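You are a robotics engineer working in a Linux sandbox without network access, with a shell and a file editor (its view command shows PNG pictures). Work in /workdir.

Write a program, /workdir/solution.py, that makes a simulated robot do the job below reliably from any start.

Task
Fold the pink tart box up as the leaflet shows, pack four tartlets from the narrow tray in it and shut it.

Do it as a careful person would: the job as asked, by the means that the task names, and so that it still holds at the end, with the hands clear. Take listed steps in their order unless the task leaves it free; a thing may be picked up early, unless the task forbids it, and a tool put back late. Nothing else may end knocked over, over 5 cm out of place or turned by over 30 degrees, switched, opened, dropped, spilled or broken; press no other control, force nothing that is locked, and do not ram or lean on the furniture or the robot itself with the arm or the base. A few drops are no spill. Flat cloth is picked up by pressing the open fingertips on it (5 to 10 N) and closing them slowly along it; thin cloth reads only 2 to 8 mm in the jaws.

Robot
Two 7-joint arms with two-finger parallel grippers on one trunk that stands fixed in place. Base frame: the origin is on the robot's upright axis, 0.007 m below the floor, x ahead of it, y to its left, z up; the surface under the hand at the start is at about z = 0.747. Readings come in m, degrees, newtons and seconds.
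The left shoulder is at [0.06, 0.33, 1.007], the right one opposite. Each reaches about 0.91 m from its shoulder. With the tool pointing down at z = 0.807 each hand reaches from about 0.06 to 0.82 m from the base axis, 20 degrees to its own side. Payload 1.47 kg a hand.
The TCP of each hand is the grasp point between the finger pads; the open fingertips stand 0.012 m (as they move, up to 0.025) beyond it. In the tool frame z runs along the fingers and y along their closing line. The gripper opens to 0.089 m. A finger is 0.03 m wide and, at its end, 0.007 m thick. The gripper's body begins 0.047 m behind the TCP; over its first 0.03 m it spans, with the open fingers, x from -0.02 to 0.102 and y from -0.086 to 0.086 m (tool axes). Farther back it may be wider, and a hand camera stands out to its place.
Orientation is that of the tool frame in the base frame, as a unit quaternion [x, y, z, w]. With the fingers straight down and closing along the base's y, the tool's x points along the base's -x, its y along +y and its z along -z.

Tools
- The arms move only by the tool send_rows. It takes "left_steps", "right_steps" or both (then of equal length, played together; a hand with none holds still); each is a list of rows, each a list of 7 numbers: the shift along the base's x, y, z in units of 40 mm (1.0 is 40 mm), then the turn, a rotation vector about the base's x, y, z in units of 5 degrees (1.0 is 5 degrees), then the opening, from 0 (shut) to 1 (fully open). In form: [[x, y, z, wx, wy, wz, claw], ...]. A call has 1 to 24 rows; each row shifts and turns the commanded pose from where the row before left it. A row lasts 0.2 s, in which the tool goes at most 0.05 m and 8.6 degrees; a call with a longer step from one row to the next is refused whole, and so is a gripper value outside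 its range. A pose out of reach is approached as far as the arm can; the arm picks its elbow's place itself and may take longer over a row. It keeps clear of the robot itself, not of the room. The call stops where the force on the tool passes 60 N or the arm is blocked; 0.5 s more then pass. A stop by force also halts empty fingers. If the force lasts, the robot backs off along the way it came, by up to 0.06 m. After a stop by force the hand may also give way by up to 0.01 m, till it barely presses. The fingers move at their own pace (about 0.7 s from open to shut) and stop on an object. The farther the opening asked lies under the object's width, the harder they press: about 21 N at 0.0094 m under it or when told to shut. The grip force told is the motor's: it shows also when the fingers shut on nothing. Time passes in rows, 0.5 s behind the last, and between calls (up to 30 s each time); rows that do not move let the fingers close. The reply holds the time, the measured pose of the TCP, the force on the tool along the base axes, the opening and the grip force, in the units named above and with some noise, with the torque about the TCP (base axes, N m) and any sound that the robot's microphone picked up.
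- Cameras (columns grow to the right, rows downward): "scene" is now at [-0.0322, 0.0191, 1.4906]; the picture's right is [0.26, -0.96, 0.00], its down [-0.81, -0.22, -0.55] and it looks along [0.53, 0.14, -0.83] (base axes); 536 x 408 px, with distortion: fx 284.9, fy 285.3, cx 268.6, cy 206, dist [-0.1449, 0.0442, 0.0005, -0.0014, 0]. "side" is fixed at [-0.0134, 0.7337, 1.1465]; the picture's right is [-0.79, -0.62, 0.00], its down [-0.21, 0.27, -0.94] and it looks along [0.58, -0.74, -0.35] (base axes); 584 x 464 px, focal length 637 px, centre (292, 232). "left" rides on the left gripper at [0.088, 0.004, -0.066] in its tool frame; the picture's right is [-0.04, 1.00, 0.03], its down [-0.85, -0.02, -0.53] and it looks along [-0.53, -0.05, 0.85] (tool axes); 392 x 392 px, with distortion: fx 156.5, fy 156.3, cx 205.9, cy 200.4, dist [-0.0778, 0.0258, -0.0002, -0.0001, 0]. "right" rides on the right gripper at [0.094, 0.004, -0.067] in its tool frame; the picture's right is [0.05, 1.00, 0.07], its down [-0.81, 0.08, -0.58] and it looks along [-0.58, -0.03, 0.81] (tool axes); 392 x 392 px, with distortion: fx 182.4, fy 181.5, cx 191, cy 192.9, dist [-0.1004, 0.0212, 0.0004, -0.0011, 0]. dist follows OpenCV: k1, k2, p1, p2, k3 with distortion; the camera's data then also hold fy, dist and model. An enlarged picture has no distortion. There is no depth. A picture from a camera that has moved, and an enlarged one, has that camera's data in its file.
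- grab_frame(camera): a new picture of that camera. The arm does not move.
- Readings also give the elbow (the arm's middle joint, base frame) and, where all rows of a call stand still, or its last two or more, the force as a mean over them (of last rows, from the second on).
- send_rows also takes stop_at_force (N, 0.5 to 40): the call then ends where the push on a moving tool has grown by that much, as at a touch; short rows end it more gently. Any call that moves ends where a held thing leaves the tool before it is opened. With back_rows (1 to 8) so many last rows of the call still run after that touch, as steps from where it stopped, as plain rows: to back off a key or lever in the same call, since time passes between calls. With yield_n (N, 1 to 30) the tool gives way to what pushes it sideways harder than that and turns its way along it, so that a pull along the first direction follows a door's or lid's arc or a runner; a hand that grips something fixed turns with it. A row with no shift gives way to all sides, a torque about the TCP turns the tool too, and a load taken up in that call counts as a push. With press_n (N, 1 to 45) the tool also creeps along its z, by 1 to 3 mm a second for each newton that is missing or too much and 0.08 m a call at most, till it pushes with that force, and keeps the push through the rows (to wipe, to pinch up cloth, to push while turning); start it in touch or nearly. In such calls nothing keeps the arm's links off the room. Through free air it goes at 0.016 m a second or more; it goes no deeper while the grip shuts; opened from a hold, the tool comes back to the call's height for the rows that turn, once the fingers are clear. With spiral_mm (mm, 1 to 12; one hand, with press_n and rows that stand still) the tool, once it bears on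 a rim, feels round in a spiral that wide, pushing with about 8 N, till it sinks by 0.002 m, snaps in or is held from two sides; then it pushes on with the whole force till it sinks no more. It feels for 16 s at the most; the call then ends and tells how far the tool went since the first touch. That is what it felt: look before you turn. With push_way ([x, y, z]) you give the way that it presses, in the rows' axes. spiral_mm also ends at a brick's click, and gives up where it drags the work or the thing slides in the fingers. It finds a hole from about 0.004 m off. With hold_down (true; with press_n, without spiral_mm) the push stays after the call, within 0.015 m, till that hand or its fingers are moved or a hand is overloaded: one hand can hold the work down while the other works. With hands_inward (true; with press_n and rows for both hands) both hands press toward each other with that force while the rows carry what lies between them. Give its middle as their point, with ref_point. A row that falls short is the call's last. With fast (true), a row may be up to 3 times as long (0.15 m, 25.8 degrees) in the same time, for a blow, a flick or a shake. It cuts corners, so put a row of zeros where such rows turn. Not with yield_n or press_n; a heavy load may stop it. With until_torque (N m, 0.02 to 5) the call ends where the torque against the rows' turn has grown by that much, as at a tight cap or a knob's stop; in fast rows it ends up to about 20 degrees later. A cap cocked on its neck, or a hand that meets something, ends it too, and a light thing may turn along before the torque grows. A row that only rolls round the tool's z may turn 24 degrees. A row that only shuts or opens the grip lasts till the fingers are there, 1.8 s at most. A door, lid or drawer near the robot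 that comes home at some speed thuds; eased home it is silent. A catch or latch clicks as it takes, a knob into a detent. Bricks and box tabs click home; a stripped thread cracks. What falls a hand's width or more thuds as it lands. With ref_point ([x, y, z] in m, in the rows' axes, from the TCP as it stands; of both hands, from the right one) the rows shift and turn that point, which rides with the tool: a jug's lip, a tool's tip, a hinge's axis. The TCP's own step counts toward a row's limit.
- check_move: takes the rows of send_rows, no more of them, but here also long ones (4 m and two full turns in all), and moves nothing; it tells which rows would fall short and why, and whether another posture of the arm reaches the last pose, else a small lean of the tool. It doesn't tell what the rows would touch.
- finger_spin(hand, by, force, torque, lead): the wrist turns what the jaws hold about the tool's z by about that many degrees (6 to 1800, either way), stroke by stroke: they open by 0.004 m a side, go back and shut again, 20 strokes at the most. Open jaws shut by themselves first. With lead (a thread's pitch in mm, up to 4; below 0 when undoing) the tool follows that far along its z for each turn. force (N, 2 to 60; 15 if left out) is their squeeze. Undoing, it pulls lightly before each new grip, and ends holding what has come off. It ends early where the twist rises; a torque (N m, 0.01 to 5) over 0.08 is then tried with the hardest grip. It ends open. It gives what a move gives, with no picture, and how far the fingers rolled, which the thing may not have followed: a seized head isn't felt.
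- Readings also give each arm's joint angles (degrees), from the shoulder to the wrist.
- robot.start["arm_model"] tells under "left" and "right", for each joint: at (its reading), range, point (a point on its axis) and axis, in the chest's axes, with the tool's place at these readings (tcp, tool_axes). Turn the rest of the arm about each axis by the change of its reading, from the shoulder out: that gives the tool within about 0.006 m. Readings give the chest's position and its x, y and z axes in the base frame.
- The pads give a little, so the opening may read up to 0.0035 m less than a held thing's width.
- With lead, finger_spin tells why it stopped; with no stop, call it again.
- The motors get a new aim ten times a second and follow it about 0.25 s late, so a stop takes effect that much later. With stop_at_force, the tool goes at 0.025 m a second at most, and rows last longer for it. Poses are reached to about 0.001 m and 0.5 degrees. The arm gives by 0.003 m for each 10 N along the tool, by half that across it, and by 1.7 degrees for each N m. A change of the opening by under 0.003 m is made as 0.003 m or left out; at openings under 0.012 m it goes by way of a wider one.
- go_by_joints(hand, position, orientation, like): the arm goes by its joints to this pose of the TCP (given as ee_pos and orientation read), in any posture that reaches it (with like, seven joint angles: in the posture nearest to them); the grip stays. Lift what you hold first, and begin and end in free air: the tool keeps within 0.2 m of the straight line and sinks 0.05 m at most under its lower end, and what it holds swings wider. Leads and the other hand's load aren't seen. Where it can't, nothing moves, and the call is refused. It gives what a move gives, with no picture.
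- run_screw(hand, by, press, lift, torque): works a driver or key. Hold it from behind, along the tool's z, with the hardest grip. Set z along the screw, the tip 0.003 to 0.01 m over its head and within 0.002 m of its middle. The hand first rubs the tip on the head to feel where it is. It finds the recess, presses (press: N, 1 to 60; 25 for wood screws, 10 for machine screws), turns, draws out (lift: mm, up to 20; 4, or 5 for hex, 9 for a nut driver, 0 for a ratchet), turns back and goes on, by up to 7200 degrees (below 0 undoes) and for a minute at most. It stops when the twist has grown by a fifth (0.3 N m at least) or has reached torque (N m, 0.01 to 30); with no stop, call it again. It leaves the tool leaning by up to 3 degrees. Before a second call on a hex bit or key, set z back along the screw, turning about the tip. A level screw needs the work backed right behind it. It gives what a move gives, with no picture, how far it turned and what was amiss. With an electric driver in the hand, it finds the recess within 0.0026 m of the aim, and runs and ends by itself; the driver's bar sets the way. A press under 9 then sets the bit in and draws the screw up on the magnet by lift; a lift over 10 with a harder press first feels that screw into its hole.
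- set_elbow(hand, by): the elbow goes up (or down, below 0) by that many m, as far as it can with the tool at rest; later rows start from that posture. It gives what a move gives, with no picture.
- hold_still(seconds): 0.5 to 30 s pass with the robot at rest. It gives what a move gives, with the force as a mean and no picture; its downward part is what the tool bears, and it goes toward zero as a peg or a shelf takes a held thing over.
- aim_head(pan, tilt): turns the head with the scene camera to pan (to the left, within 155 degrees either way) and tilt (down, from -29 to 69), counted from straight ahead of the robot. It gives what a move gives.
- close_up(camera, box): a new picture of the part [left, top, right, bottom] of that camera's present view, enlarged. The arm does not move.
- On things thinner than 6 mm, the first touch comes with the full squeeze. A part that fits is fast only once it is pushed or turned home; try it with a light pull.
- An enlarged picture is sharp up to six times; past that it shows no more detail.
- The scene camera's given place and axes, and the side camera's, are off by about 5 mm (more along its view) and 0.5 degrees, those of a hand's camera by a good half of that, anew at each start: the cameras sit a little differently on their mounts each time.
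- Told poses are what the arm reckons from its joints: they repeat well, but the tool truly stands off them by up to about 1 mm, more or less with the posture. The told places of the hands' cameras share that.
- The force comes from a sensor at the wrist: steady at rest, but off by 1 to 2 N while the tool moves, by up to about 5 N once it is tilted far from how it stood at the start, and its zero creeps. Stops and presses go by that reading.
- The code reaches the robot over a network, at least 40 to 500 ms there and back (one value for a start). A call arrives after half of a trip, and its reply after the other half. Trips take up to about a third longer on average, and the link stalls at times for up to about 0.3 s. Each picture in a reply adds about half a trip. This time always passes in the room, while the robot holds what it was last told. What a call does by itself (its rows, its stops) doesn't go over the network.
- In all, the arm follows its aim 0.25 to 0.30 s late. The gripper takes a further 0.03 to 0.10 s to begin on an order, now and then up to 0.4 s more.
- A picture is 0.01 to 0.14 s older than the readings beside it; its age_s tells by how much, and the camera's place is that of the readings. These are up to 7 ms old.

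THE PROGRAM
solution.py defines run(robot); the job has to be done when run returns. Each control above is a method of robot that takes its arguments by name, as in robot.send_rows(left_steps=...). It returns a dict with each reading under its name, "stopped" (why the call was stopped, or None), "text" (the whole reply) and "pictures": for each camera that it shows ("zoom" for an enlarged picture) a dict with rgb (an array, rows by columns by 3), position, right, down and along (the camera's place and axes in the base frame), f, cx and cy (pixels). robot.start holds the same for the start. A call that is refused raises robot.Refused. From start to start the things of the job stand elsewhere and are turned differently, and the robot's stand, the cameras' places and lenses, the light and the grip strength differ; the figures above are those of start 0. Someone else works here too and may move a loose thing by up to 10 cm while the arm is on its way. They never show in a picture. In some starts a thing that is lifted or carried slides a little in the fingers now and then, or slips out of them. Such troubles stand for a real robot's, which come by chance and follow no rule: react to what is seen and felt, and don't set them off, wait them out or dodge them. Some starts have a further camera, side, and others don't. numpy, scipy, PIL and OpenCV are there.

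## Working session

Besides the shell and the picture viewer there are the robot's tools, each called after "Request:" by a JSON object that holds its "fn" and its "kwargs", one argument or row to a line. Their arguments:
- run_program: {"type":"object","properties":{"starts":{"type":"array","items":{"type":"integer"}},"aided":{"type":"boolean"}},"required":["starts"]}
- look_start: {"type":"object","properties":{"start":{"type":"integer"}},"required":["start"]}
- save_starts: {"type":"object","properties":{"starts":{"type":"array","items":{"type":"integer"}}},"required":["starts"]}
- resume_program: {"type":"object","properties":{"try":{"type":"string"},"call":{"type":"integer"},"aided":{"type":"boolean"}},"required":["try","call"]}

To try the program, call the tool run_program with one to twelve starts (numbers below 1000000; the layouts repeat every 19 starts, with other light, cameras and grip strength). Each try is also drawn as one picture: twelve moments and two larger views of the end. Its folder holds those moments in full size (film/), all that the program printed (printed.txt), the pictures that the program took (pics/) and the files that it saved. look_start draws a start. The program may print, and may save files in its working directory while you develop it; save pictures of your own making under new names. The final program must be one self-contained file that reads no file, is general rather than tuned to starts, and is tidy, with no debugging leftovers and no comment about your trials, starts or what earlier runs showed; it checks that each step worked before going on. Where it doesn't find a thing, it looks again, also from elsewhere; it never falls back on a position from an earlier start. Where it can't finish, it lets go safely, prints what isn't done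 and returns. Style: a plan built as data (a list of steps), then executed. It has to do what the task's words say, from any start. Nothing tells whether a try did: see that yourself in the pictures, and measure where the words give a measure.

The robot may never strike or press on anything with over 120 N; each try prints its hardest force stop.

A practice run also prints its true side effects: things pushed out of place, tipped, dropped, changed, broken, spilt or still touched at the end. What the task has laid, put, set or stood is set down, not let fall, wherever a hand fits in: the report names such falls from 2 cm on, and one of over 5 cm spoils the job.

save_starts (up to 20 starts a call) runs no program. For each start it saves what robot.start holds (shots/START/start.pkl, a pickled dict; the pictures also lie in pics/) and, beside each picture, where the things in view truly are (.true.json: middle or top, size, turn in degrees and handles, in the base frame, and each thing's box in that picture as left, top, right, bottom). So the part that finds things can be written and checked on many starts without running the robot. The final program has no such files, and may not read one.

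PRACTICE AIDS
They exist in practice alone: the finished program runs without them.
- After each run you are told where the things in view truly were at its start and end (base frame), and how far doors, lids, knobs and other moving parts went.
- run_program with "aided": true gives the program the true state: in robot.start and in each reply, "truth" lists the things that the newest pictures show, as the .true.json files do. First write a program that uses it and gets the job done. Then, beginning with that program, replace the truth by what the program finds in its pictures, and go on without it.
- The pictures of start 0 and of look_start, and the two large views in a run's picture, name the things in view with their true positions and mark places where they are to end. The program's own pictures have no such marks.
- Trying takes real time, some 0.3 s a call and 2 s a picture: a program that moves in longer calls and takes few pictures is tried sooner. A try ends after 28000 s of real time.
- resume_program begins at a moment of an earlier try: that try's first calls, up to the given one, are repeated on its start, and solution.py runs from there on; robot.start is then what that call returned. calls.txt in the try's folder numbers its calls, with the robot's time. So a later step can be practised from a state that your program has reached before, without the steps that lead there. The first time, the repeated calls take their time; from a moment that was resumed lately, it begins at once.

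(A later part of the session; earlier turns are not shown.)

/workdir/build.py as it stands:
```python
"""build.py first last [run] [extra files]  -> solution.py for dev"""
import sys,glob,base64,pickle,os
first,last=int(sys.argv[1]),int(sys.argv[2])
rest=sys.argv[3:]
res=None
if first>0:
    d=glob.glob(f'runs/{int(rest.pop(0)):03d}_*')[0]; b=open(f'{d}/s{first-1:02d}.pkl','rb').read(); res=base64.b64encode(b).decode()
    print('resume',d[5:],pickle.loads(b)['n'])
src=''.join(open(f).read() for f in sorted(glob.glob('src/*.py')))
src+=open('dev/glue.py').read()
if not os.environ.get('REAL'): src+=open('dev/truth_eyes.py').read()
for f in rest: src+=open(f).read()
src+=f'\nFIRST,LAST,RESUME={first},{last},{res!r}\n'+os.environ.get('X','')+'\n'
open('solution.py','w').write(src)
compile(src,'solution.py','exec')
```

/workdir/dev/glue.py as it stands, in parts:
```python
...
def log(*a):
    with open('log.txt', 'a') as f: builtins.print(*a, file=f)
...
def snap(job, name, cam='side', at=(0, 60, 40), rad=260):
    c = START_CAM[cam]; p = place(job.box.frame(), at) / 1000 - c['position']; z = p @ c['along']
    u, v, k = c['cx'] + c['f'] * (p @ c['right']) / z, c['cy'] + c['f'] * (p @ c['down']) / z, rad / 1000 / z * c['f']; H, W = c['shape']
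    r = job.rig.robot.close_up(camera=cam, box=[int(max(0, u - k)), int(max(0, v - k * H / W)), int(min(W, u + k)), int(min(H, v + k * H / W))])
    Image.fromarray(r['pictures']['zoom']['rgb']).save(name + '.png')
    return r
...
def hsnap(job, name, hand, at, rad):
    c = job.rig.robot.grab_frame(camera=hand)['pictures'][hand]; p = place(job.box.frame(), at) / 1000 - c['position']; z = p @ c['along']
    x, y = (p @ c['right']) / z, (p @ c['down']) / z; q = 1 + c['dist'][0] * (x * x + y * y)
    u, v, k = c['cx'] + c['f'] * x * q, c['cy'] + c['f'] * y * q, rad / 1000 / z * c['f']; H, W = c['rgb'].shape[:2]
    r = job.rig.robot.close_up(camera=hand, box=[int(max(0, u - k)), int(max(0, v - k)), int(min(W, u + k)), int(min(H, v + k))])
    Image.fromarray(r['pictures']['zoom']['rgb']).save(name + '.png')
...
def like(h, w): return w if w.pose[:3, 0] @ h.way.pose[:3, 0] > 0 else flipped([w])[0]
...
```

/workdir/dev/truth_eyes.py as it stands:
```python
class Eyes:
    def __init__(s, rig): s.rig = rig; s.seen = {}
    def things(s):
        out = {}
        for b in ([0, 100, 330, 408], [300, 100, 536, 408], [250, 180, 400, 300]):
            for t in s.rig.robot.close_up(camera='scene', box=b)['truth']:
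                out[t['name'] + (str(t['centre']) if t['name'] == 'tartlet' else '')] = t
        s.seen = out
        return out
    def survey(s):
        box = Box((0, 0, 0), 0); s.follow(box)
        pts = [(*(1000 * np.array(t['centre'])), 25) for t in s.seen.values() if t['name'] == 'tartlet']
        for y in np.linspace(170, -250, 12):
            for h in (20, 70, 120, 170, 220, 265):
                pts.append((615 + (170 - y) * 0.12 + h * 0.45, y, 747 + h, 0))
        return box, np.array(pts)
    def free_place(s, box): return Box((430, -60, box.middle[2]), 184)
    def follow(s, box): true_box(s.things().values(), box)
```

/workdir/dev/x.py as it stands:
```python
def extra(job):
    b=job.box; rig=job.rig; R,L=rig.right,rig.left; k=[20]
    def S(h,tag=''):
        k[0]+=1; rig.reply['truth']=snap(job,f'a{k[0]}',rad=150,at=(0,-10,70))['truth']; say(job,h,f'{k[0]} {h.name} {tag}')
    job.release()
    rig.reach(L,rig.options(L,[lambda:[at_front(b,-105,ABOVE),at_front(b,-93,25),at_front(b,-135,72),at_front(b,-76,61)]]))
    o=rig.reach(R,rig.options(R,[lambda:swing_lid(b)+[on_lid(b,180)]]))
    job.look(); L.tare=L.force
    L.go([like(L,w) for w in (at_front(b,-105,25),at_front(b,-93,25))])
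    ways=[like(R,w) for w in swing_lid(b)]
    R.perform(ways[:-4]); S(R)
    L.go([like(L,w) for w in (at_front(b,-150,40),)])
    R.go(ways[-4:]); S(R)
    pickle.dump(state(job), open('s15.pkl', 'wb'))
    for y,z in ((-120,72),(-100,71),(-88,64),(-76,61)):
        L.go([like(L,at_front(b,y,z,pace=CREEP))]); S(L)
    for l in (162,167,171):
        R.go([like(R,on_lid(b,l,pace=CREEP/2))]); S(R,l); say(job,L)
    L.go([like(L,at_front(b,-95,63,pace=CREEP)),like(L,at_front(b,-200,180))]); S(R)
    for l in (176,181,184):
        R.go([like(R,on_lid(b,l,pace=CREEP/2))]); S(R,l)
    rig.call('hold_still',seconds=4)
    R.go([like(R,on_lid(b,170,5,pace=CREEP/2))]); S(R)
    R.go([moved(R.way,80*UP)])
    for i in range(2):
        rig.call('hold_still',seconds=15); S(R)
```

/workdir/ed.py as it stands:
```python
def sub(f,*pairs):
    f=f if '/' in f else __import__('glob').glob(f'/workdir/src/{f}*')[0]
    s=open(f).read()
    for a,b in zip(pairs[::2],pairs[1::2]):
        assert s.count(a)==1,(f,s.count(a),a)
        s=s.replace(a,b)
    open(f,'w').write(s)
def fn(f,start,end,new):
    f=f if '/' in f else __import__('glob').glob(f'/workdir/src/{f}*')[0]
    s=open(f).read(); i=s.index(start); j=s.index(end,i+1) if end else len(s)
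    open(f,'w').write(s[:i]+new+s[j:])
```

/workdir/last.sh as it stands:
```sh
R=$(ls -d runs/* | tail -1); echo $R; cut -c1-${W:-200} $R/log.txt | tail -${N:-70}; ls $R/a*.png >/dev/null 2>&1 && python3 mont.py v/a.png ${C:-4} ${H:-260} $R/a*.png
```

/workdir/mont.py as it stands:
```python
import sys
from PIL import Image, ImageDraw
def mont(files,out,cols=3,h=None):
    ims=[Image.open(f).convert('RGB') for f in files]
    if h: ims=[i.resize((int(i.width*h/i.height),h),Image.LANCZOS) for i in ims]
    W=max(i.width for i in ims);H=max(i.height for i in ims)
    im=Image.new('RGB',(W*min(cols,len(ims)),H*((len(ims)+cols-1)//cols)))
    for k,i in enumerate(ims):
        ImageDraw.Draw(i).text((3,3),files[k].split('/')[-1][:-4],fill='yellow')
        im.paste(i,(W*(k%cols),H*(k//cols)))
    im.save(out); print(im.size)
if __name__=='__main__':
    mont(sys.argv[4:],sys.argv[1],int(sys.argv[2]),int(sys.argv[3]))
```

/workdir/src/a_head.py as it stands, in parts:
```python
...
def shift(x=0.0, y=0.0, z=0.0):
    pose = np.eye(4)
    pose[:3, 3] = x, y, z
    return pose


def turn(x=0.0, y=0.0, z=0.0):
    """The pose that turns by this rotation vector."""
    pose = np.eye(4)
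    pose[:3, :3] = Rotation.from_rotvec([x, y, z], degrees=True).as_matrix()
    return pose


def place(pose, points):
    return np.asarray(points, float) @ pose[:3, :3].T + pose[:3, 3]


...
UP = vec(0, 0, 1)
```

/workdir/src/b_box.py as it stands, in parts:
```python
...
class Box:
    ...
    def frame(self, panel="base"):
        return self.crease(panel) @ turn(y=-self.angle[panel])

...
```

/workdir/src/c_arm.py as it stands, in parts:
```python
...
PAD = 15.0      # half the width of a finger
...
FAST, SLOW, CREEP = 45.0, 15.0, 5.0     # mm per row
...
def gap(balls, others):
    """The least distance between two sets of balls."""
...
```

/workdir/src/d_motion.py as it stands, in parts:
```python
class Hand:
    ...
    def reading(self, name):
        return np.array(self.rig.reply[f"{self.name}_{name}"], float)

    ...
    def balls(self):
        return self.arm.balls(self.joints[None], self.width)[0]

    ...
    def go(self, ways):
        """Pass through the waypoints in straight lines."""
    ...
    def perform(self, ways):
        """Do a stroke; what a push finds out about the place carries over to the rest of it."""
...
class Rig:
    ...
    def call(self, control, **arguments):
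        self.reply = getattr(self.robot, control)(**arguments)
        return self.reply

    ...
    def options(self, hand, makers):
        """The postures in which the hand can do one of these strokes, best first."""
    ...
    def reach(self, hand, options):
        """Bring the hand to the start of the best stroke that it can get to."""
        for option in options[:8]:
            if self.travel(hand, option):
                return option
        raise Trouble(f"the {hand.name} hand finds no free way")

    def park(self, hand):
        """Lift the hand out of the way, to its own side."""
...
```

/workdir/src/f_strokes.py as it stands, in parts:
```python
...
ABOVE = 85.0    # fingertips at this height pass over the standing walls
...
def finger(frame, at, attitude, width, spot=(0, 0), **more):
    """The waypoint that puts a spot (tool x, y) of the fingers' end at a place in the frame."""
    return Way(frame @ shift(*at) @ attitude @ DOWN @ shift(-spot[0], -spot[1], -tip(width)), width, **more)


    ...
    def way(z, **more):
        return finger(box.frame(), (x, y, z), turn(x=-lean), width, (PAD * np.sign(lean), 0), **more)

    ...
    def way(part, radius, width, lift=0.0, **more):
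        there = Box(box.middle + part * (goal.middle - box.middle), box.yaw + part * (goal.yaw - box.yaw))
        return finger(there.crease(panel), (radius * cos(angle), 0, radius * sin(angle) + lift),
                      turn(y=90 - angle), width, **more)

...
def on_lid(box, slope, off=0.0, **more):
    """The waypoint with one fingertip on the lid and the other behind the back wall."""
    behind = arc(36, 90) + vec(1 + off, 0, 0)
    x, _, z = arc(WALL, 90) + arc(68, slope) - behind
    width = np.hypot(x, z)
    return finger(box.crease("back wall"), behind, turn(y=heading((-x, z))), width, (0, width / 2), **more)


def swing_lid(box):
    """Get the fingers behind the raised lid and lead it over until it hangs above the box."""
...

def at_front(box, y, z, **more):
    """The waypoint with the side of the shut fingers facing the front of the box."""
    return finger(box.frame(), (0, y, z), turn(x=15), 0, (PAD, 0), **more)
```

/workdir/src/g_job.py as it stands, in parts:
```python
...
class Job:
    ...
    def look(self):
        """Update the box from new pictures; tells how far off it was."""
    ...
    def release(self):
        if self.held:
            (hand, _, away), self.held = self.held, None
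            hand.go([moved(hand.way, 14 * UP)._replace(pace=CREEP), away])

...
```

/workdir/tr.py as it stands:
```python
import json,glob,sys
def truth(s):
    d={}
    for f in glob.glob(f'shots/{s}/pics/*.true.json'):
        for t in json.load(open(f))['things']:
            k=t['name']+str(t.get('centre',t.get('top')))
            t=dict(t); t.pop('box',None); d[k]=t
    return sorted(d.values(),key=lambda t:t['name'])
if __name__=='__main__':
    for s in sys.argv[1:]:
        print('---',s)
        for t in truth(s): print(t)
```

Request:
{"fn": "resume_program", "kwargs": {
  "try": "038_start0",
  "call": 304,
  "aided": true
}}

```text
start 0: the program ran to its end; ended at 560 s after 96 calls; force stops 0; side effects: none; picture: runs/044_start0/film.png
truly, at the start (base frame, m): pink tart box middle [0.437, -0.048, 0.748], turned -161.0 degrees; tartlet middle [0.451, 0.305, 0.762], turned 161.0 degrees; pink tart box inside top [0.437, -0.049, 0.749], turned -161.0 degrees; tartlet middle [0.525, 0.272, 0.762], turned -20.0 degrees; tartlet middle [0.379, 0.278, 0.762], turned 145.0 degrees; tartlet middle [0.593, 0.288, 0.762], turned 19.0 degrees; pump barrel middle [0.347, 0.425, 0.771], turned -139.0 degrees; pink tart box left side middle [0.544, -0.011, 0.748], turned to -0.0 degrees (shut 90.0, open 0.0); pink tart box front wall middle [0.399, 0.062, 0.748], turned to -0.0 degrees (shut 90.0, open 0.0); seal ring middle [0.29, 0.365, 0.751], turned -45.0 degrees; pink tart box left front ear middle [0.506, 0.099, 0.748], turned to -0.0 degrees (shut 90.0, open 0.0); plunger spring middle [0.455, 0.381, 0.759], turned -77.0 degrees; pink tart box wall top middle [0.389, 0.09, 0.748], turned to -0.0 degrees (shut 90.0, open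 0.0); narrow tray middle [0.492, 0.284, 0.751], turned -95.0 degrees; pink tart box inner wall middle [0.38, 0.118, 0.748], turned to -0.0 degrees (shut 90.0, open 0.0); pink tart box right side middle [0.33, -0.085, 0.748], turned to -0.0 degrees (shut 90.0, open 0.0)
truly, at the end (base frame, m): pink tart box middle [0.426, -0.021, 0.748], turned -180.0 degrees; tartlet middle [0.451, 0.305, 0.762], turned 161.0 degrees; tartlet middle [0.525, 0.272, 0.762], turned -20.0 degrees; tartlet middle [0.379, 0.278, 0.762], turned 145.0 degrees; tartlet middle [0.593, 0.288, 0.762], turned 19.0 degrees; pink tart box lid middle [0.426, -0.043, 0.848], turned to 62.9 degrees (shut 90.0, open 0.0); pink tart box back wall middle [0.427, -0.113, 0.775], turned to 84.8 degrees (shut 90.0, open 0.0); pink tart box left back ear middle [0.484, -0.108, 0.775], turned to 89.3 degrees (shut 90.0, open 0.0); pink tart box right back ear middle [0.369, -0.109, 0.775], turned to 89.3 degrees (shut 90.0, open 0.0); pink tart box lid flap middle [0.426, 0.046, 0.91], turned to -13.9 degrees (shut 90.0, open 0.0); pink tart box left lid wing middle [0.507, -0.028, 0.831], turned to 94.5 degrees (shut 90.0, open 0.0); pink tart box right lid wing middle [0.345, -0.028, 0.831], turned to 93.8 degrees (shut 90.0, open 0.0); pink tart box left side middle [0.513, -0.021, 0.775], turned to 89.2 degrees (shut 90.0, open 0.0); pink tart box right side middle [0.34, -0.021, 0.775], turned to 89.2 degrees (shut 90.0, open 0.0); pink tart box wall top middle [0.426, 0.067, 0.802], turned to 87.5 degrees (shut 90.0, open 0.0); pink tart box front wall middle [0.426, 0.069, 0.775], turned to 89.5 degrees (shut 90.0, open 0.0)
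truly, parts that move: pink tart box left side turns from 90 (shut) to 0 (open) degrees: -0 at the start, -0 to 89.2 on the way, 89.2 at the end; pink tart box front wall turns from 90 (shut) to 0 (open) degrees: -0 at the start, -0 to 90.5 on the way, 89.5 at the end; pink tart box left front ear turns from 90 (shut) to 0 (open) degrees: -0 at the start, -0 to -0 on the way, -0 at the end; pink tart box wall top turns from 90 (shut) to 0 (open) degrees: -0 at the start, -0 to 87.6 on the way, 87.5 at the end; pink tart box inner wall turns from 90 (shut) to 0 (open) degrees: -0 at the start, -0 to 91.6 on the way, 91.6 at the end; pink tart box right side turns from 90 (shut) to 0 (open) degrees: -0 at the start, -0 to 89.5 on the way, 89.2 at the end; pink tart box lid flap turns from 90 (shut) to 0 (open) degrees: 35.1 at the start, -14.2 to 111.5 on the way, -13.9 at the end; pink tart box right back ear turns from 90 (shut) to 0 (open) degrees: 85.2 at the start, 85.1 to 96.4 on the way, 89.3 at the end
```

```bash
cd /workdir && H=200 C=5 bash last.sh | sed 's/ns=.*iw=9. //'
```

```text
runs/044_start0
pairs 3.4 right (-20, (0, 178, 75)) [ 50.  38.   6.  89.  12.  37. 140.] [-15.   7.   2. 125.   1.  62. -26.] gap 15.0
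  STOP stopped in row 6 (left hand): the held thing left the tool; the commanded pose is now the measured one
== 13 flap t=435 real=42 call=332 [424.7 -56.2 747.5] 184.3 nw=94 fw=95 f=63
pairs 9.6 right (-30, (0, -45)) [  9.   9.  32. 135.  48.  22. -89.] [-14.  15.  -3. 122.  42.  60.  40.] gap 3.0
  STOP stopped in row 6 (left hand): the held thing left the tool; the commanded pose is now the measured one
== 14 lid t=471 real=97 call=354 [424.  -55.1 747.3] 184.0 bw=31 nw=94 fw=94 f=63
21 right  366 [  0.1  22.8 180.6] w0.0 g16 [-0.1  0.3  0.3] [424.  -52.3 747.7] 184.0 bw=31 l=27 nw=94 fw=94 f=64
22 right  369 [-0.5 60.6 59.9] w78.4 g0 [ 0.1  0.4 -0.1] [419.8   4.4 747.3] 184.4 bw=88 l=20 nw=94 fw=94 f=63
23 left  371 [   0.  -134.9   68.3] w0.0 g14 [ 0.2 -2.8 -0.9] [421.5 -20.9 765.4] 184.6 bw=90 l=42 nw=94 fw=94 f=63
24 left  373 [   0.7 -115.4   66.9] w0.0 g15 [ 0.1 -3.8 -0.7] [423.1 -40.4 764.4] 184.9 bw=90 l=44 nw=94 fw=94 f=63
25 left  375 [  -0.1 -105.2   59.5] w0.0 g15 [-0.3 -6.  -1.5] [424.3 -51.4 759.8] 184.8 bw=90 l=44 nw=94 fw=94 f=63
26 left  377 [ -0.2 -97.4  55.8] w0.0 g15 [ -0.1 -13.9  -1.8] [425.2 -59.7 758.7] 185.0 bw=90 l=45 nw=94 fw=94 f=63
27 right 162 379 [-2.7 67.1 60.1] w80.4 g0 [-0.4 15.2  2.3] [425.6 -59.6 757.7] 184.8 bw=91 l=48 nw=94 fw=94 f=63
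 379 [ -0.5 -97.6  54.2] w0.0 g15 [  0.2 -15.3  -2.9] [425.6 -59.6 757.7] 184.8 bw=91 l=48 nw=94 fw=94 f=63
  STOP stopped in row 1 (right hand): the held thing left the tool; the commanded pose is now the measured one
28 right 167 382 [-4.2 63.3 58.7] w79.6 g2 [-1.4 12.   7.1] [427.1 -56.1 754.4] 184.8 bw=90 l=50 nw=94 fw=94 f=63
 382 [  -1.6 -100.8   53.8] w0.0 g15 [ 0.5 -9.3 -2.5] [427.1 -56.1 754.4] 184.8 bw=90 l=50 nw=94 fw=94 f=63
29 right 171 384 [-4.1 63.2 59.6] w80.1 g4 [ 1.9 15.4 12.8] [427.5 -54.5 751.7] 184.4 bw=90 l=49 nw=94 fw=94 f=63
 384 [  -2.4 -102.8   52.5] w0.0 g16 [  0.2 -13.5  -4. ] [427.5 -54.5 751.7] 184.4 bw=90 l=49 nw=94 fw=94 f=63
30 right  386 [ 0.1 56.6 50.9] w76.0 g0 [-0.4  0.2  1.2] [426.  -29.7 747.5] 182.0 bw=90 l=73 nw=94 fw=94 f=-14
31 right 176 388 [ 0.  55.6 46.8] w72.4 g1 [-0.4 -0.5  1.2] [427.1 -22.5 747.5] 180.2 bw=90 l=84 nw=94 fw=94 f=-14
32 right 181 390 [ 0.2 55.7 45.6] w72.8 g1 [0.3 0.5 3.6] [427.  -22.4 747.5] 180.2 bw=90 l=89 nw=94 fw=94 f=-14
33 right 184 392 [-0.1 54.7 47. ] w71.6 g4 [ 2.5 -0.7  9.3] [427.1 -22.6 747.5] 180.2 bw=90 l=90 nw=94 fw=94 f=-14
34 right  395 [ 0.6 59.6 50.7] w80.1 g0 [ 0.4 -0.   0.4] [426.3 -20.8 747.5] 180.2 bw=87 l=77 nw=94 fw=94 f=-14
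35 right  398 [  0.1  58.6 130.3] w80.1 g0 [-0.  -0.1  0. ] [426.3 -20.8 747.6] 180.2 bw=85 l=63 nw=94 fw=94 f=-14
36 right  400 [  0.1  58.6 130.3] w80.1 g0 [-0.  -0.2 -0.1] [426.3 -20.8 747.6] 180.2 bw=85 l=63 nw=94 fw=94 f=-14
(1255, 800)
```

View /workdir/v/a.png

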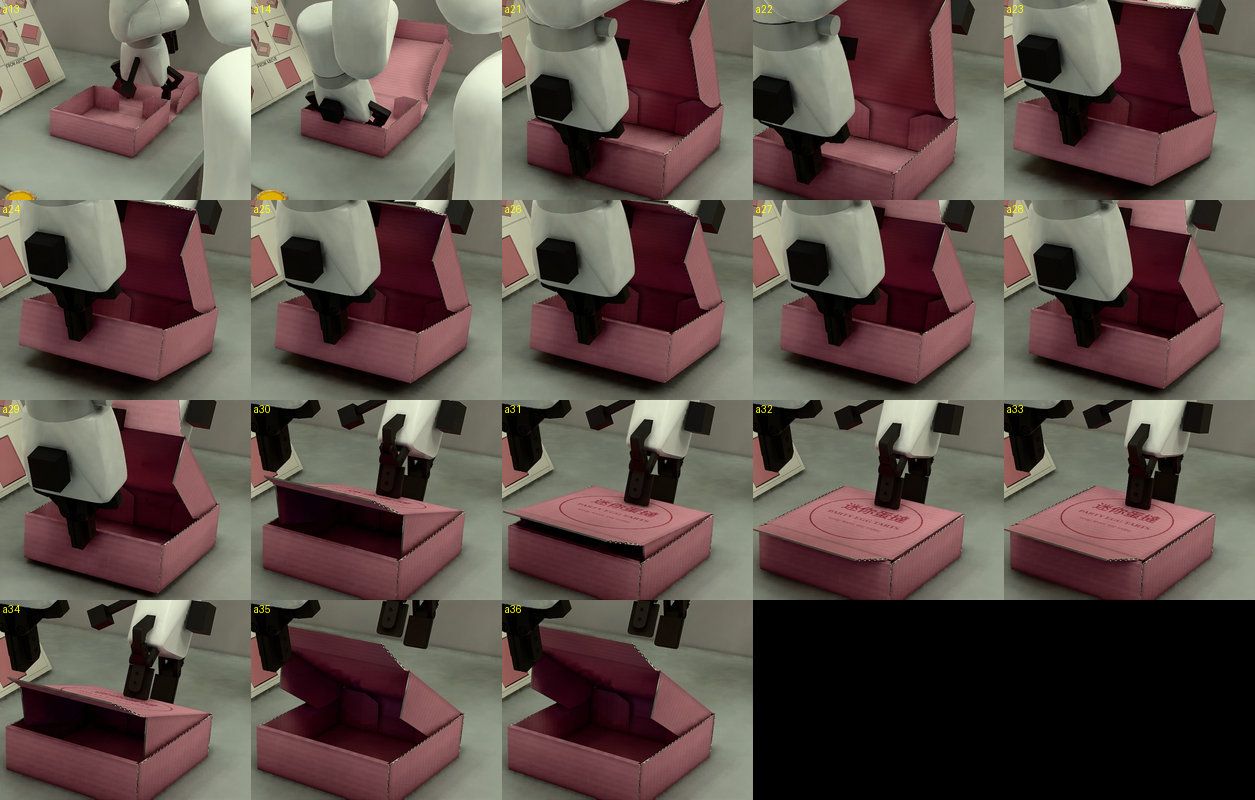

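```bash
cd /workdir && python3 - <<'E'
from ed import *
sub('f_','def at_front(box, y, z, **more):','def at_front(box, y, z, lean=12.0, **more):','turn(x=15), 0, (PAD, 0)','turn(x=lean), 0, (PAD, 0)')
fn('dev/x.py','    rig.reach(L,','    pickle.dump','''    oL=rig.reach(L,[o for o in rig.options(L,[lambda:[at_front(b,-105,ABOVE,40),at_front(b,-92,45,40),at_front(b,-135,72),at_front(b,-76,61)]]) if o.flip])
    o=rig.reach(R,rig.options(R,[lambda:swing_lid(b)+[on_lid(b,180)]]))
    log(oL.flip,o.flip,gap(oL.balls[-1],o.balls).round())
    job.look(); L.tare=L.force
    L.go([like(L,w) for w in (at_front(b,-105,45,40),at_front(b,-91.5,45,40,pace=CREEP))])
    ways=[like(R,w) for w in swing_lid(b)]
    R.perform(ways[:-3]); S(R)
    R.go(ways[-3:]); S(R)
    L.go([like(L,w) for w in (at_front(b,-130,50,40),at_front(b,-130,72))]); S(L)
''')
E
python3 build.py 15 14 44 dev/x.py
```

```text
resume 044_start0 354
```

Request:
{"fn": "resume_program", "kwargs": {
  "try": "044_start0",
  "call": 354,
  "aided": true
}}

```text
start 0: the program ran to its end; ended at 561 s after 50 calls; force stops 0; side effects: none; picture: runs/045_start0/film.png
truly, at the start (base frame, m): pink tart box middle [0.437, -0.048, 0.748], turned -161.0 degrees; tartlet middle [0.451, 0.305, 0.762], turned 161.0 degrees; pink tart box inside top [0.437, -0.049, 0.749], turned -161.0 degrees; tartlet middle [0.525, 0.272, 0.762], turned -20.0 degrees; tartlet middle [0.379, 0.278, 0.762], turned 145.0 degrees; tartlet middle [0.593, 0.288, 0.762], turned 19.0 degrees; pump barrel middle [0.347, 0.425, 0.771], turned -139.0 degrees; pink tart box left side middle [0.544, -0.011, 0.748], turned to -0.0 degrees (shut 90.0, open 0.0); pink tart box front wall middle [0.399, 0.062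, 0.748], turned to -0.0 degrees (shut 90.0, open 0.0); seal ring middle [0.29, 0.365, 0.751], turned -45.0 degrees; pink tart box left front ear middle [0.506, 0.099, 0.748], turned to -0.0 degrees (shut 90.0, open 0.0); plunger spring middle [0.455, 0.381, 0.759], turned -77.0 degrees; pink tart box wall top middle [0.389, 0.09, 0.748], turned to -0.0 degrees (shut 90.0, open 0.0); narrow tray middle [0.492, 0.284, 0.751], turned -95.0 degrees; pink tart box inner wall middle [0.38, 0.118, 0.748], turned to -0.0 degrees (shut 90.0, open 0.0); pink tart box right side middle [0.33, -0.085, 0.748], turned to -0.0 degrees (shut 90.0, open 0.0)
truly, at the end (base frame, m): pink tart box middle [0.425, -0.06, 0.748], turned -176.0 degrees; tartlet middle [0.451, 0.305, 0.762], turned 161.0 degrees; tartlet middle [0.525, 0.272, 0.762], turned -20.0 degrees; tartlet middle [0.379, 0.278, 0.762], turned 145.0 degrees; tartlet middle [0.593, 0.288, 0.762], turned 19.0 degrees; pink tart box lid middle [0.425, -0.064, 0.799], turned to 92.2 degrees (shut 90.0, open 0.0); pink tart box back wall middle [0.431, -0.15, 0.775], turned to 89.8 degrees (shut 90.0, open 0.0); pink tart box right back ear middle [0.374, -0.151, 0.775], turned to 89.6 degrees (shut 90.0, open 0.0); pink tart box left back ear middle [0.488, -0.143, 0.775], turned to 89.6 degrees (shut 90.0, open 0.0); pink tart box right lid wing middle [0.344, -0.067, 0.777], turned to 93.7 degrees (shut 90.0, open 0.0); pink tart box left lid wing middle [0.505, -0.055, 0.777], turned to 94.5 degrees (shut 90.0, open 0.0); pink tart box right side middle [0.339, -0.066, 0.775], turned to 89.4 degrees (shut 90.0, open 0.0); pink tart box left side middle [0.511, -0.054, 0.775], turned to 89.4 degrees (shut 90.0,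 open 0.0); pink tart box wall top middle [0.419, 0.027, 0.802], turned to 87.6 degrees (shut 90.0, open 0.0); pink tart box lid flap middle [0.419, 0.022, 0.773], turned to 88.0 degrees (shut 90.0, open 0.0); pink tart box inner wall middle [0.419, 0.024, 0.775], turned to 91.6 degrees (shut 90.0, open 0.0)
truly, parts that move: pink tart box left side turns from 90 (shut) to 0 (open) degrees: -0 at the start, -0 to 89.4 on the way, 89.4 at the end; pink tart box front wall turns from 90 (shut) to 0 (open) degrees: -0 at the start, -0 to 89.5 on the way, 89.5 at the end; pink tart box left front ear turns from 90 (shut) to 0 (open) degrees: -0 at the start, -0 to -0 on the way, -0 at the end; pink tart box wall top turns from 90 (shut) to 0 (open) degrees: -0 at the start, -0 to 87.6 on the way, 87.6 at the end; pink tart box inner wall turns from 90 (shut) to 0 (open) degrees: -0 at the start, -0 to 91.6 on the way, 91.6 at the end; pink tart box right side turns from 90 (shut) to 0 (open) degrees: -0 at the start, -0 to 89.5 on the way, 89.4 at the end; pink tart box lid turns from 90 (shut) to 0 (open) degrees: 0 at the start, 0 to 92.2 on the way, 92.2 at the end; pink tart box back wall turns from 90 (shut) to 0 (open) degrees: -0 at the start, -0 to 90.5 on the way, 89.8 at the end
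```

```bash
cd /workdir && H=200 C=5 bash last.sh | sed 's/ns=.*iw=9. //'
```

```text
runs/045_start0
True False [354. 353. 317. 299. 266. 224. 167. 108.  67.  43.  47.  85.  85.  65.]
21 right  370 [  0.3   8.8 132.3] w39.6 g0 [0.  0.3 0.2] [424.1 -53.8 747.3] 184.4 bw=90 l=47 nw=94 fw=94 f=64
22 right  372 [-0.1 60.6 61. ] w81.6 g0 [0.  0.2 3.3] [425.2 -60.7 747.2] 184.2 bw=87 l=73 nw=94 fw=94 f=58
23 left  374 [  -0.4 -144.2   68.3] w0.0 g17 [-0.4  0.2  0. ] [425.2 -60.6 747.2] 184.1 bw=86 l=74 nw=94 fw=94 f=58
24 left  376 [   0.2 -134.5   68.2] w0.0 g17 [-0.7 -0.1  0.5] [425.2 -60.6 747.2] 184.1 bw=86 l=74 nw=94 fw=94 f=58
25 left  378 [  -0.3 -114.    67.4] w0.0 g17 [-0.6  0.4  0.2] [425.2 -60.7 747.2] 184.2 bw=86 l=74 nw=94 fw=94 f=58
26 left  380 [   0.  -102.3   60.6] w0.0 g15 [-0.9 -1.   0.3] [425.2 -60.7 747.2] 184.2 bw=86 l=73 nw=94 fw=94 f=72
27 left  382 [ -0.2 -90.3  57.2] w0.0 g15 [-0.4 -0.8  0. ] [425.2 -60.6 747.2] 184.2 bw=87 l=72 nw=94 fw=94 f=91
28 right 162 384 [-0.4 60.4 59.2] w80.1 g2 [0.2 0.6 5.1] [425.2 -60.7 747.2] 184.2 bw=88 l=75 nw=94 fw=94 f=96
 384 [ -0.5 -90.1  57.6] w0.0 g17 [-0.4 -0.7  0.2] [425.2 -60.7 747.2] 184.2 bw=88 l=75 nw=94 fw=94 f=96
29 right 167 386 [-0.3 58.7 55.8] w78.0 g1 [0.5 1.4 4.5] [425.2 -60.7 747.2] 184.2 bw=90 l=78 nw=94 fw=94 f=97
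 386 [ -0.2 -90.5  57.3] w0.0 g15 [-0.4 -1.2  0.1] [425.2 -60.7 747.2] 184.2 bw=90 l=78 nw=94 fw=94 f=97
30 right 171 388 [-0.8 58.6 53.9] w77.2 g1 [1.1 1.3 5.3] [425.2 -60.7 747.2] 184.2 bw=90 l=81 nw=94 fw=94 f=96
 388 [ -0.3 -90.5  57.3] w0.0 g15 [-0.5 -1.6  0.3] [425.2 -60.7 747.2] 184.2 bw=90 l=81 nw=94 fw=94 f=96
31 right  390 [-0.8 58.5 53.4] w77.2 g1 [0.6 1.7 4.4] [425.1 -60.5 747.5] 184.3 bw=90 l=81 nw=94 fw=94 f=96
32 right 176 392 [-0.9 57.9 50.9] w76.3 g2 [-0.7  1.7  3.5] [425.2 -59.6 747.5] 184.2 bw=90 l=85 nw=94 fw=94 f=94
33 right 181 394 [-0.8 58.3 48.3] w74.5 g2 [0.4 2.9 5.3] [425.1 -59.5 747.5] 184.3 bw=90 l=90 nw=94 fw=94 f=91
34 right 184 396 [-1.1 58.1 47.1] w74.5 g2 [1.6 2.  7.3] [425.1 -59.4 747.6] 184.3 bw=90 l=92 nw=94 fw=94 f=89
35 right  399 [-0.3 59.8 52.9] w79.2 g0 [-1.  -0.5  3.1] [425.2 -61.8 752.6] 184.1 bw=90 l=92 nw=94 fw=94 f=88
36 right  402 [  0.3  60.3 132.2] w80.4 g0 [ 0.1 -0.  -0.1] [425.  -60.  747.6] 184.0 bw=90 l=92 nw=94 fw=94 f=88
37 right  404 [  0.3  60.3 132.2] w80.4 g0 [ 0.1 -0.  -0.1] [425.  -60.  747.6] 184.0 bw=90 l=92 nw=94 fw=94 f=88
(1255, 800)
```

View /workdir/v/a.png

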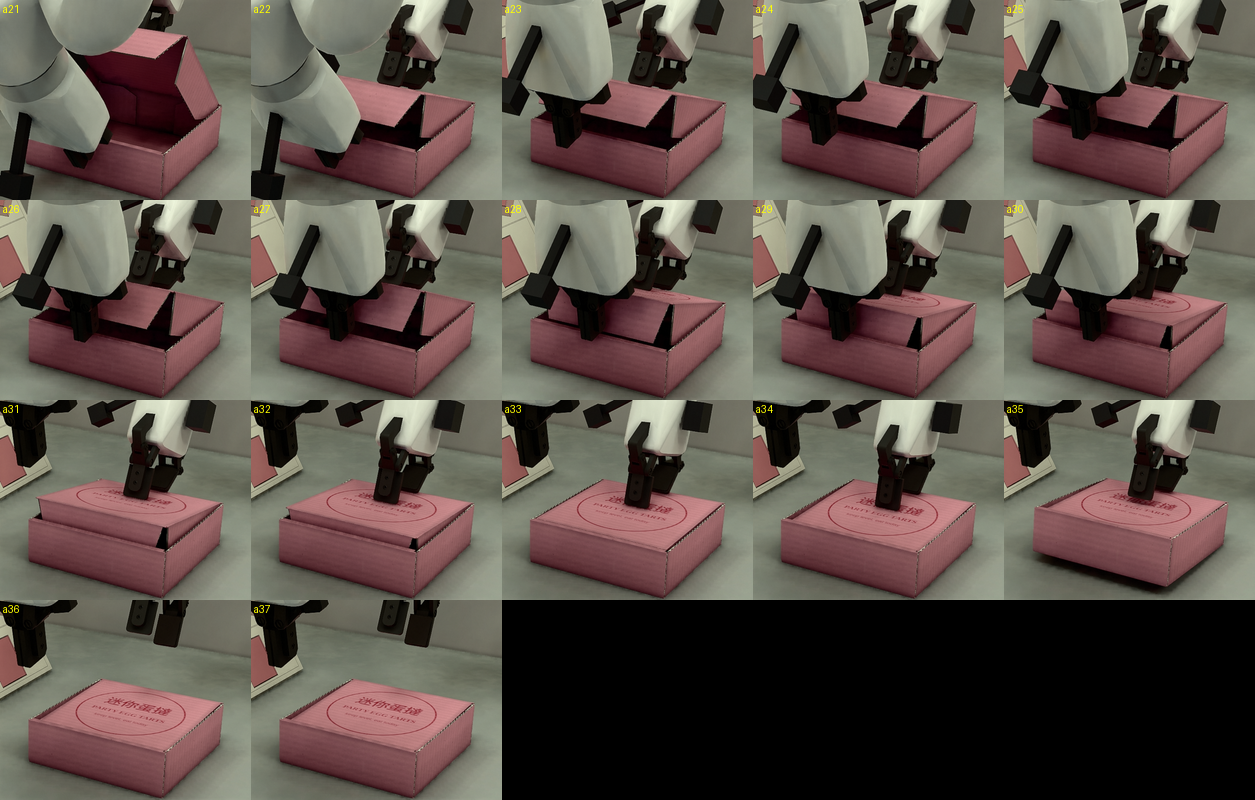

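```bash
cd /workdir && cp dev/x.py dev/x_close.py
python3 tr.py 0 3 | grep -E "tartlet|tray" | cut -c1-260
cat > dev/x.py <<'E'
def extra(job):
    rig=job.rig; L=rig.left
    job.release(); rig.park(rig.right)
    ts=[t for t in job.eyes.things().values() if t['name']=='tartlet']; log(ts)
    for i,t in enumerate(ts[:3]):
        c=1000*np.array(t['centre']); d=1000*t['size'][0]
        def w(z,width,**k): return finger(shift(c[0],c[1],rig.table),(0,0,z),turn(z=90),d,**k)._replace(width=width)
        rig.things=np.zeros((0,4))
        rig.reach(L,rig.options(L,[lambda:[w(90,75),w(12,75)]])); L.tare=L.force
        at=place(np.linalg.inv(job.box.frame()),c)
        L.go([like(L,w(12,75,pace=SLOW))])
        def S(tag):
            tt=[u for u in rig.reply['truth'] if u['name']=='tartlet' and np.linalg.norm(1000*np.array(u['centre'])[:2]-c[:2])<30]
            log(i,tag,f'd={d:.0f} ask={L.way.width:.1f} w={L.width:.1f} g={L.reading("finger_force")}',(L.force-L.tare).round(2),[{k:v for k,v in u.items() if k not in('name','box','size')} for u in tt])
        for o in [(8,4.9,1.8,-1.3),(7,3.9,.8,-2.3),(6,2.9,-.2,-3.3)][i]:
            L.go([like(L,w(12,d+o,pace=CREEP))]*2); S(o)
        L.go([like(L,w(40,d+o,pace=CREEP))]); rig.call('hold_still',seconds=2)
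        rig.reply['truth']=snap(job,f'a{i}','side',at+20*UP,60)['truth']; S('up'); hsnap(job,f'a{i}h','left',at+28*UP,60)
        L.go([like(L,w(12,d+o,pace=CREEP))]); S('down')
        L.go([like(L,w(12,75,pace=CREEP)),like(L,w(90,75))]); S('off')
E
python3 build.py 15 14 44 dev/x.py
```

```text
{'name': 'narrow tray', 'centre': [0.492, 0.284, 0.751], 'size': [0.089, 0.319, 0.008], 'yaw': -95.0, 'tilt': 0, 'foot_top_z': [0.747, 0.754]}
{'name': 'tartlet', 'centre': [0.451, 0.305, 0.762], 'size': [0.049, 0.05, 0.022], 'yaw': 161.0, 'tilt': 0, 'foot_top_z': [0.751, 0.773]}
{'name': 'tartlet', 'centre': [0.525, 0.272, 0.762], 'size': [0.049, 0.05, 0.022], 'yaw': -20.0, 'tilt': 0, 'foot_top_z': [0.751, 0.773]}
{'name': 'tartlet', 'centre': [0.379, 0.278, 0.762], 'size': [0.049, 0.05, 0.022], 'yaw': 145.0, 'tilt': 0, 'foot_top_z': [0.751, 0.773]}
{'name': 'tartlet', 'centre': [0.593, 0.288, 0.762], 'size': [0.049, 0.05, 0.022], 'yaw': 19.0, 'tilt': 0, 'foot_top_z': [0.751, 0.773]}
{'name': 'drip tray', 'centre': [0.374, 0.338, 0.745], 'size': [0.079, 0.111, 0.018], 'yaw': -106.0, 'tilt': 0, 'foot_top_z': [0.736, 0.754]}
{'name': 'narrow tray', 'centre': [0.529, 0.091, 0.74], 'size': [0.094, 0.336, 0.008], 'yaw': 80.0, 'tilt': 0, 'foot_top_z': [0.736, 0.744]}
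{'name': 'tartlet', 'centre': [0.648, 0.056, 0.751], 'size': [0.047, 0.049, 0.022], 'yaw': -130.0, 'tilt': 0, 'foot_top_z': [0.74, 0.762]}
{'name': 'tartlet', 'centre': [0.401, 0.098, 0.751], 'size': [0.047, 0.049, 0.022], 'yaw': 19.0, 'tilt': 0, 'foot_top_z': [0.74, 0.762]}
{'name': 'tartlet', 'centre': [0.553, 0.078, 0.751], 'size': [0.047, 0.049, 0.022], 'yaw': 49.0, 'tilt': 0, 'foot_top_z': [0.74, 0.762]}
{'name': 'tartlet', 'centre': [0.467, 0.099, 0.751], 'size': [0.047, 0.049, 0.022], 'yaw': 12.0, 'tilt': 0, 'foot_top_z': [0.74, 0.762]}
resume 044_start0 354
```

Request:
{"fn": "resume_program", "kwargs": {
  "try": "044_start0",
  "call": 354,
  "aided": true
}}

```text
start 0: the program ran to its end; ended at 535 s after 49 calls; force stops 0; side effects: none; picture: runs/046_start0/film.png
truly, at the start (base frame, m): pink tart box middle [0.437, -0.048, 0.748], turned -161.0 degrees; tartlet middle [0.451, 0.305, 0.762], turned 161.0 degrees; pink tart box inside top [0.437, -0.049, 0.749], turned -161.0 degrees; tartlet middle [0.525, 0.272, 0.762], turned -20.0 degrees; tartlet middle [0.379, 0.278, 0.762], turned 145.0 degrees; tartlet middle [0.593, 0.288, 0.762], turned 19.0 degrees; pump barrel middle [0.347, 0.425, 0.771], turned -139.0 degrees; pink tart box left side middle [0.544, -0.011, 0.748], turned to -0.0 degrees (shut 90.0, open 0.0); pink tart box front wall middle [0.399, 0.062, 0.748], turned to -0.0 degrees (shut 90.0, open 0.0); seal ring middle [0.29, 0.365, 0.751], turned -45.0 degrees; pink tart box left front ear middle [0.506, 0.099, 0.748], turned to -0.0 degrees (shut 90.0, open 0.0); plunger spring middle [0.455, 0.381, 0.759], turned -77.0 degrees; pink tart box wall top middle [0.389, 0.09, 0.748], turned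 to -0.0 degrees (shut 90.0, open 0.0); narrow tray middle [0.492, 0.284, 0.751], turned -95.0 degrees; pink tart box inner wall middle [0.38, 0.118, 0.748], turned to -0.0 degrees (shut 90.0, open 0.0); pink tart box right side middle [0.33, -0.085, 0.748], turned to -0.0 degrees (shut 90.0, open 0.0)
truly, at the end (base frame, m): pink tart box middle [0.424, -0.055, 0.748], turned -176.0 degrees; tartlet middle [0.452, 0.305, 0.762], turned 161.0 degrees; pink tart box inside top [0.424, -0.056, 0.749], turned -176.0 degrees; tartlet middle [0.525, 0.272, 0.762], turned -20.0 degrees; tartlet middle [0.379, 0.278, 0.762], turned 145.0 degrees; tartlet middle [0.593, 0.288, 0.762], turned 19.0 degrees; narrow tray middle [0.492, 0.284, 0.751], turned -95.0 degrees; plunger spring middle [0.455, 0.381, 0.759], turned -77.0 degrees; pink tart box lid flap middle [0.443, -0.328, 0.896], turned to 62.9 degrees (shut 90.0, open 0.0); seal ring middle [0.29, 0.365, 0.751], turned -45.0 degrees; pump barrel middle [0.347, 0.425, 0.771], turned -139.0 degrees; pink tart box right lid wing middle [0.357, -0.257, 0.844], turned to 93.9 degrees (shut 90.0, open 0.0); pink tart box lid middle [0.438, -0.261, 0.825], turned to 3.5 degrees (shut 90.0, open 0.0); pump plunger middle [0.542, 0.444, 0.804], turned -82.0 degrees; pink tart box wall top middle [0.418, 0.033, 0.802], turned to 87.6 degrees (shut 90.0, open 0.0); pink tart box front wall middle [0.418, 0.035, 0.775], turned to 89.5 degrees (shut 90.0, open 0.0)
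truly, parts that move: pink tart box left side turns from 90 (shut) to 0 (open) degrees: -0 at the start, -0 to 89 on the way, 89 at the end; pink tart box front wall turns from 90 (shut) to 0 (open) degrees: -0 at the start, -0 to 89.5 on the way, 89.5 at the end; pink tart box left front ear turns from 90 (shut) to 0 (open) degrees: -0 at the start, -0 to 89.6 on the way, 89.6 at the end; pink tart box wall top turns from 90 (shut) to 0 (open) degrees: -0 at the start, -0 to 87.6 on the way, 87.6 at the end; pink tart box inner wall turns from 90 (shut) to 0 (open) degrees: -0 at the start, -0 to 91.6 on the way, 91.6 at the end; pink tart box right side turns from 90 (shut) to 0 (open) degrees: -0 at the start, -0 to 89.2 on the way, 89.2 at the end; pink tart box left lid wing turns from 90 (shut) to 0 (open) degrees: 94.5 at the start, 94.5 to 94.5 on the way, 94.5 at the end; pink tart box lid flap turns from 90 (shut) to 0 (open) degrees: 62.9 at the start, 62.9 to 62.9 on the way, 62.9 at the end
```

```bash
cd /workdir && W=250 H=250 C=4 bash last.sh
```

```text
runs/046_start0
[{'name': 'tartlet', 'centre': [0.451, 0.305, 0.762], 'size': [0.049, 0.05, 0.022], 'yaw': 161.0, 'tilt': 0, 'foot_top_z': [0.751, 0.773]}, {'name': 'tartlet', 'centre': [0.525, 0.272, 0.762], 'size': [0.049, 0.05, 0.022], 'yaw': -20.0, 'tilt': 0, 'f
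0 8 d=49 ask=57.0 w=56.8 g=0.0 [ 0.1 -0.1  0.5] [{'centre': [0.451, 0.305, 0.762], 'yaw': 161.0, 'tilt': 0, 'foot_top_z': [0.751, 0.773]}]
0 4.9 d=49 ask=53.9 w=54.1 g=0.0 [ 0.  -0.3  0.4] [{'centre': [0.451, 0.305, 0.762], 'yaw': 161.0, 'tilt': 0, 'foot_top_z': [0.751, 0.773]}]
0 1.8 d=49 ask=50.8 w=50.8 g=0.1 [ 0.  -0.1  0.1] [{'centre': [0.451, 0.305, 0.762], 'yaw': 161.0, 'tilt': 0, 'foot_top_z': [0.751, 0.773]}]
0 -1.3 d=49 ask=47.7 w=48.8 g=1.4 [-0.2 -0.2  0.9] [{'centre': [0.451, 0.305, 0.762], 'yaw': 161.0, 'tilt': 0, 'foot_top_z': [0.751, 0.773]}]
0 up d=49 ask=47.7 w=48.5 g=0.8 [ 0.  -0.2  0. ] [{'centre': [0.452, 0.305, 0.79], 'yaw': 161.0, 'tilt': 0, 'foot_top_z': [0.779, 0.801]}]
0 down d=49 ask=47.7 w=48.5 g=0.8 [ 0.1 -0.1  0.1] [{'centre': [0.452, 0.305, 0.762], 'yaw': 161.0, 'tilt': 0, 'foot_top_z': [0.751, 0.773]}]
0 off d=49 ask=75.0 w=75.7 g=0.0 [ 0.2 -0.2  0.2] [{'centre': [0.452, 0.305, 0.762], 'yaw': 161.0, 'tilt': 0, 'foot_top_z': [0.751, 0.773]}]
1 7 d=49 ask=56.0 w=56.4 g=0.0 [ 0.5 -0.3  0.5] [{'centre': [0.525, 0.272, 0.762], 'yaw': -20.0, 'tilt': 0, 'foot_top_z': [0.751, 0.773]}]
1 3.9 d=49 ask=52.9 w=53.2 g=0.1 [ 0.3 -0.1  0.1] [{'centre': [0.525, 0.272, 0.762], 'yaw': -20.0, 'tilt': 0, 'foot_top_z': [0.751, 0.773]}]
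1 0.8 d=49 ask=49.8 w=49.6 g=0.0 [ 0.1 -0.4  0.4] [{'centre': [0.525, 0.272, 0.762], 'yaw': -20.0, 'tilt': 0, 'foot_top_z': [0.751, 0.773]}]
1 -2.3 d=49 ask=46.7 w=47.6 g=1.6 [-0.2 -0.4  1. ] [{'centre': [0.525, 0.272, 0.762], 'yaw': -20.0, 'tilt': 0, 'foot_top_z': [0.751, 0.773]}]
1 up d=49 ask=46.7 w=47.6 g=1.2 [ 0.5 -0.1 -0.1] [{'centre': [0.525, 0.272, 0.789], 'yaw': -20.0, 'tilt': 0, 'foot_top_z': [0.778, 0.8]}]
1 down d=49 ask=46.7 w=47.6 g=1.2 [ 0.3 -0.2  0.3] [{'centre': [0.525, 0.272, 0.762], 'yaw': -20.0, 'tilt': 0, 'foot_top_z': [0.751, 0.773]}]
1 off d=49 ask=75.0 w=75.1 g=0.1 [-0.1 -0.1 -0.3] [{'centre': [0.525, 0.272, 0.762], 'yaw': -20.0, 'tilt': 0, 'foot_top_z': [0.751, 0.773]}]
2 6 d=49 ask=55.0 w=55.3 g=0.0 [ 0.   0.3 -0.1] [{'centre': [0.379, 0.278, 0.762], 'yaw': 145.0, 'tilt': 0, 'foot_top_z': [0.751, 0.773]}]
2 2.9 d=49 ask=51.9 w=52.4 g=0.0 [ 0.1  0.2 -0.1] [{'centre': [0.379, 0.278, 0.762], 'yaw': 145.0, 'tilt': 0, 'foot_top_z': [0.751, 0.773]}]
2 -0.2 d=49 ask=48.8 w=49.1 g=0.1 [0.1 0.1 0. ] [{'centre': [0.379, 0.278, 0.762], 'yaw': 145.0, 'tilt': 0, 'foot_top_z': [0.751, 0.773]}]
2 -3.3 d=49 ask=45.7 w=46.7 g=1.8 [0.1 0.4 0.4] [{'centre': [0.379, 0.278, 0.762], 'yaw': 145.0, 'tilt': 0, 'foot_top_z': [0.751, 0.773]}]
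2 up d=49 ask=45.7 w=46.7 g=0.8 [-0.1  0.2 -0.6] [{'centre': [0.379, 0.278, 0.79], 'yaw': 145.0, 'tilt': 0, 'foot_top_z': [0.779, 0.801]}]
2 down d=49 ask=45.7 w=46.7 g=0.9 [0.1 0.2 0. ] [{'centre': [0.379, 0.278, 0.762], 'yaw': 145.0, 'tilt': 0, 'foot_top_z': [0.751, 0.773]}]
2 off d=49 ask=75.0 w=75.7 g=0.0 [-0.3  0.5  0. ] [{'centre': [0.379, 0.278, 0.762], 'yaw': 145.0, 'tilt': 0, 'foot_top_z': [0.751, 0.773]}]
(1256, 500)
```

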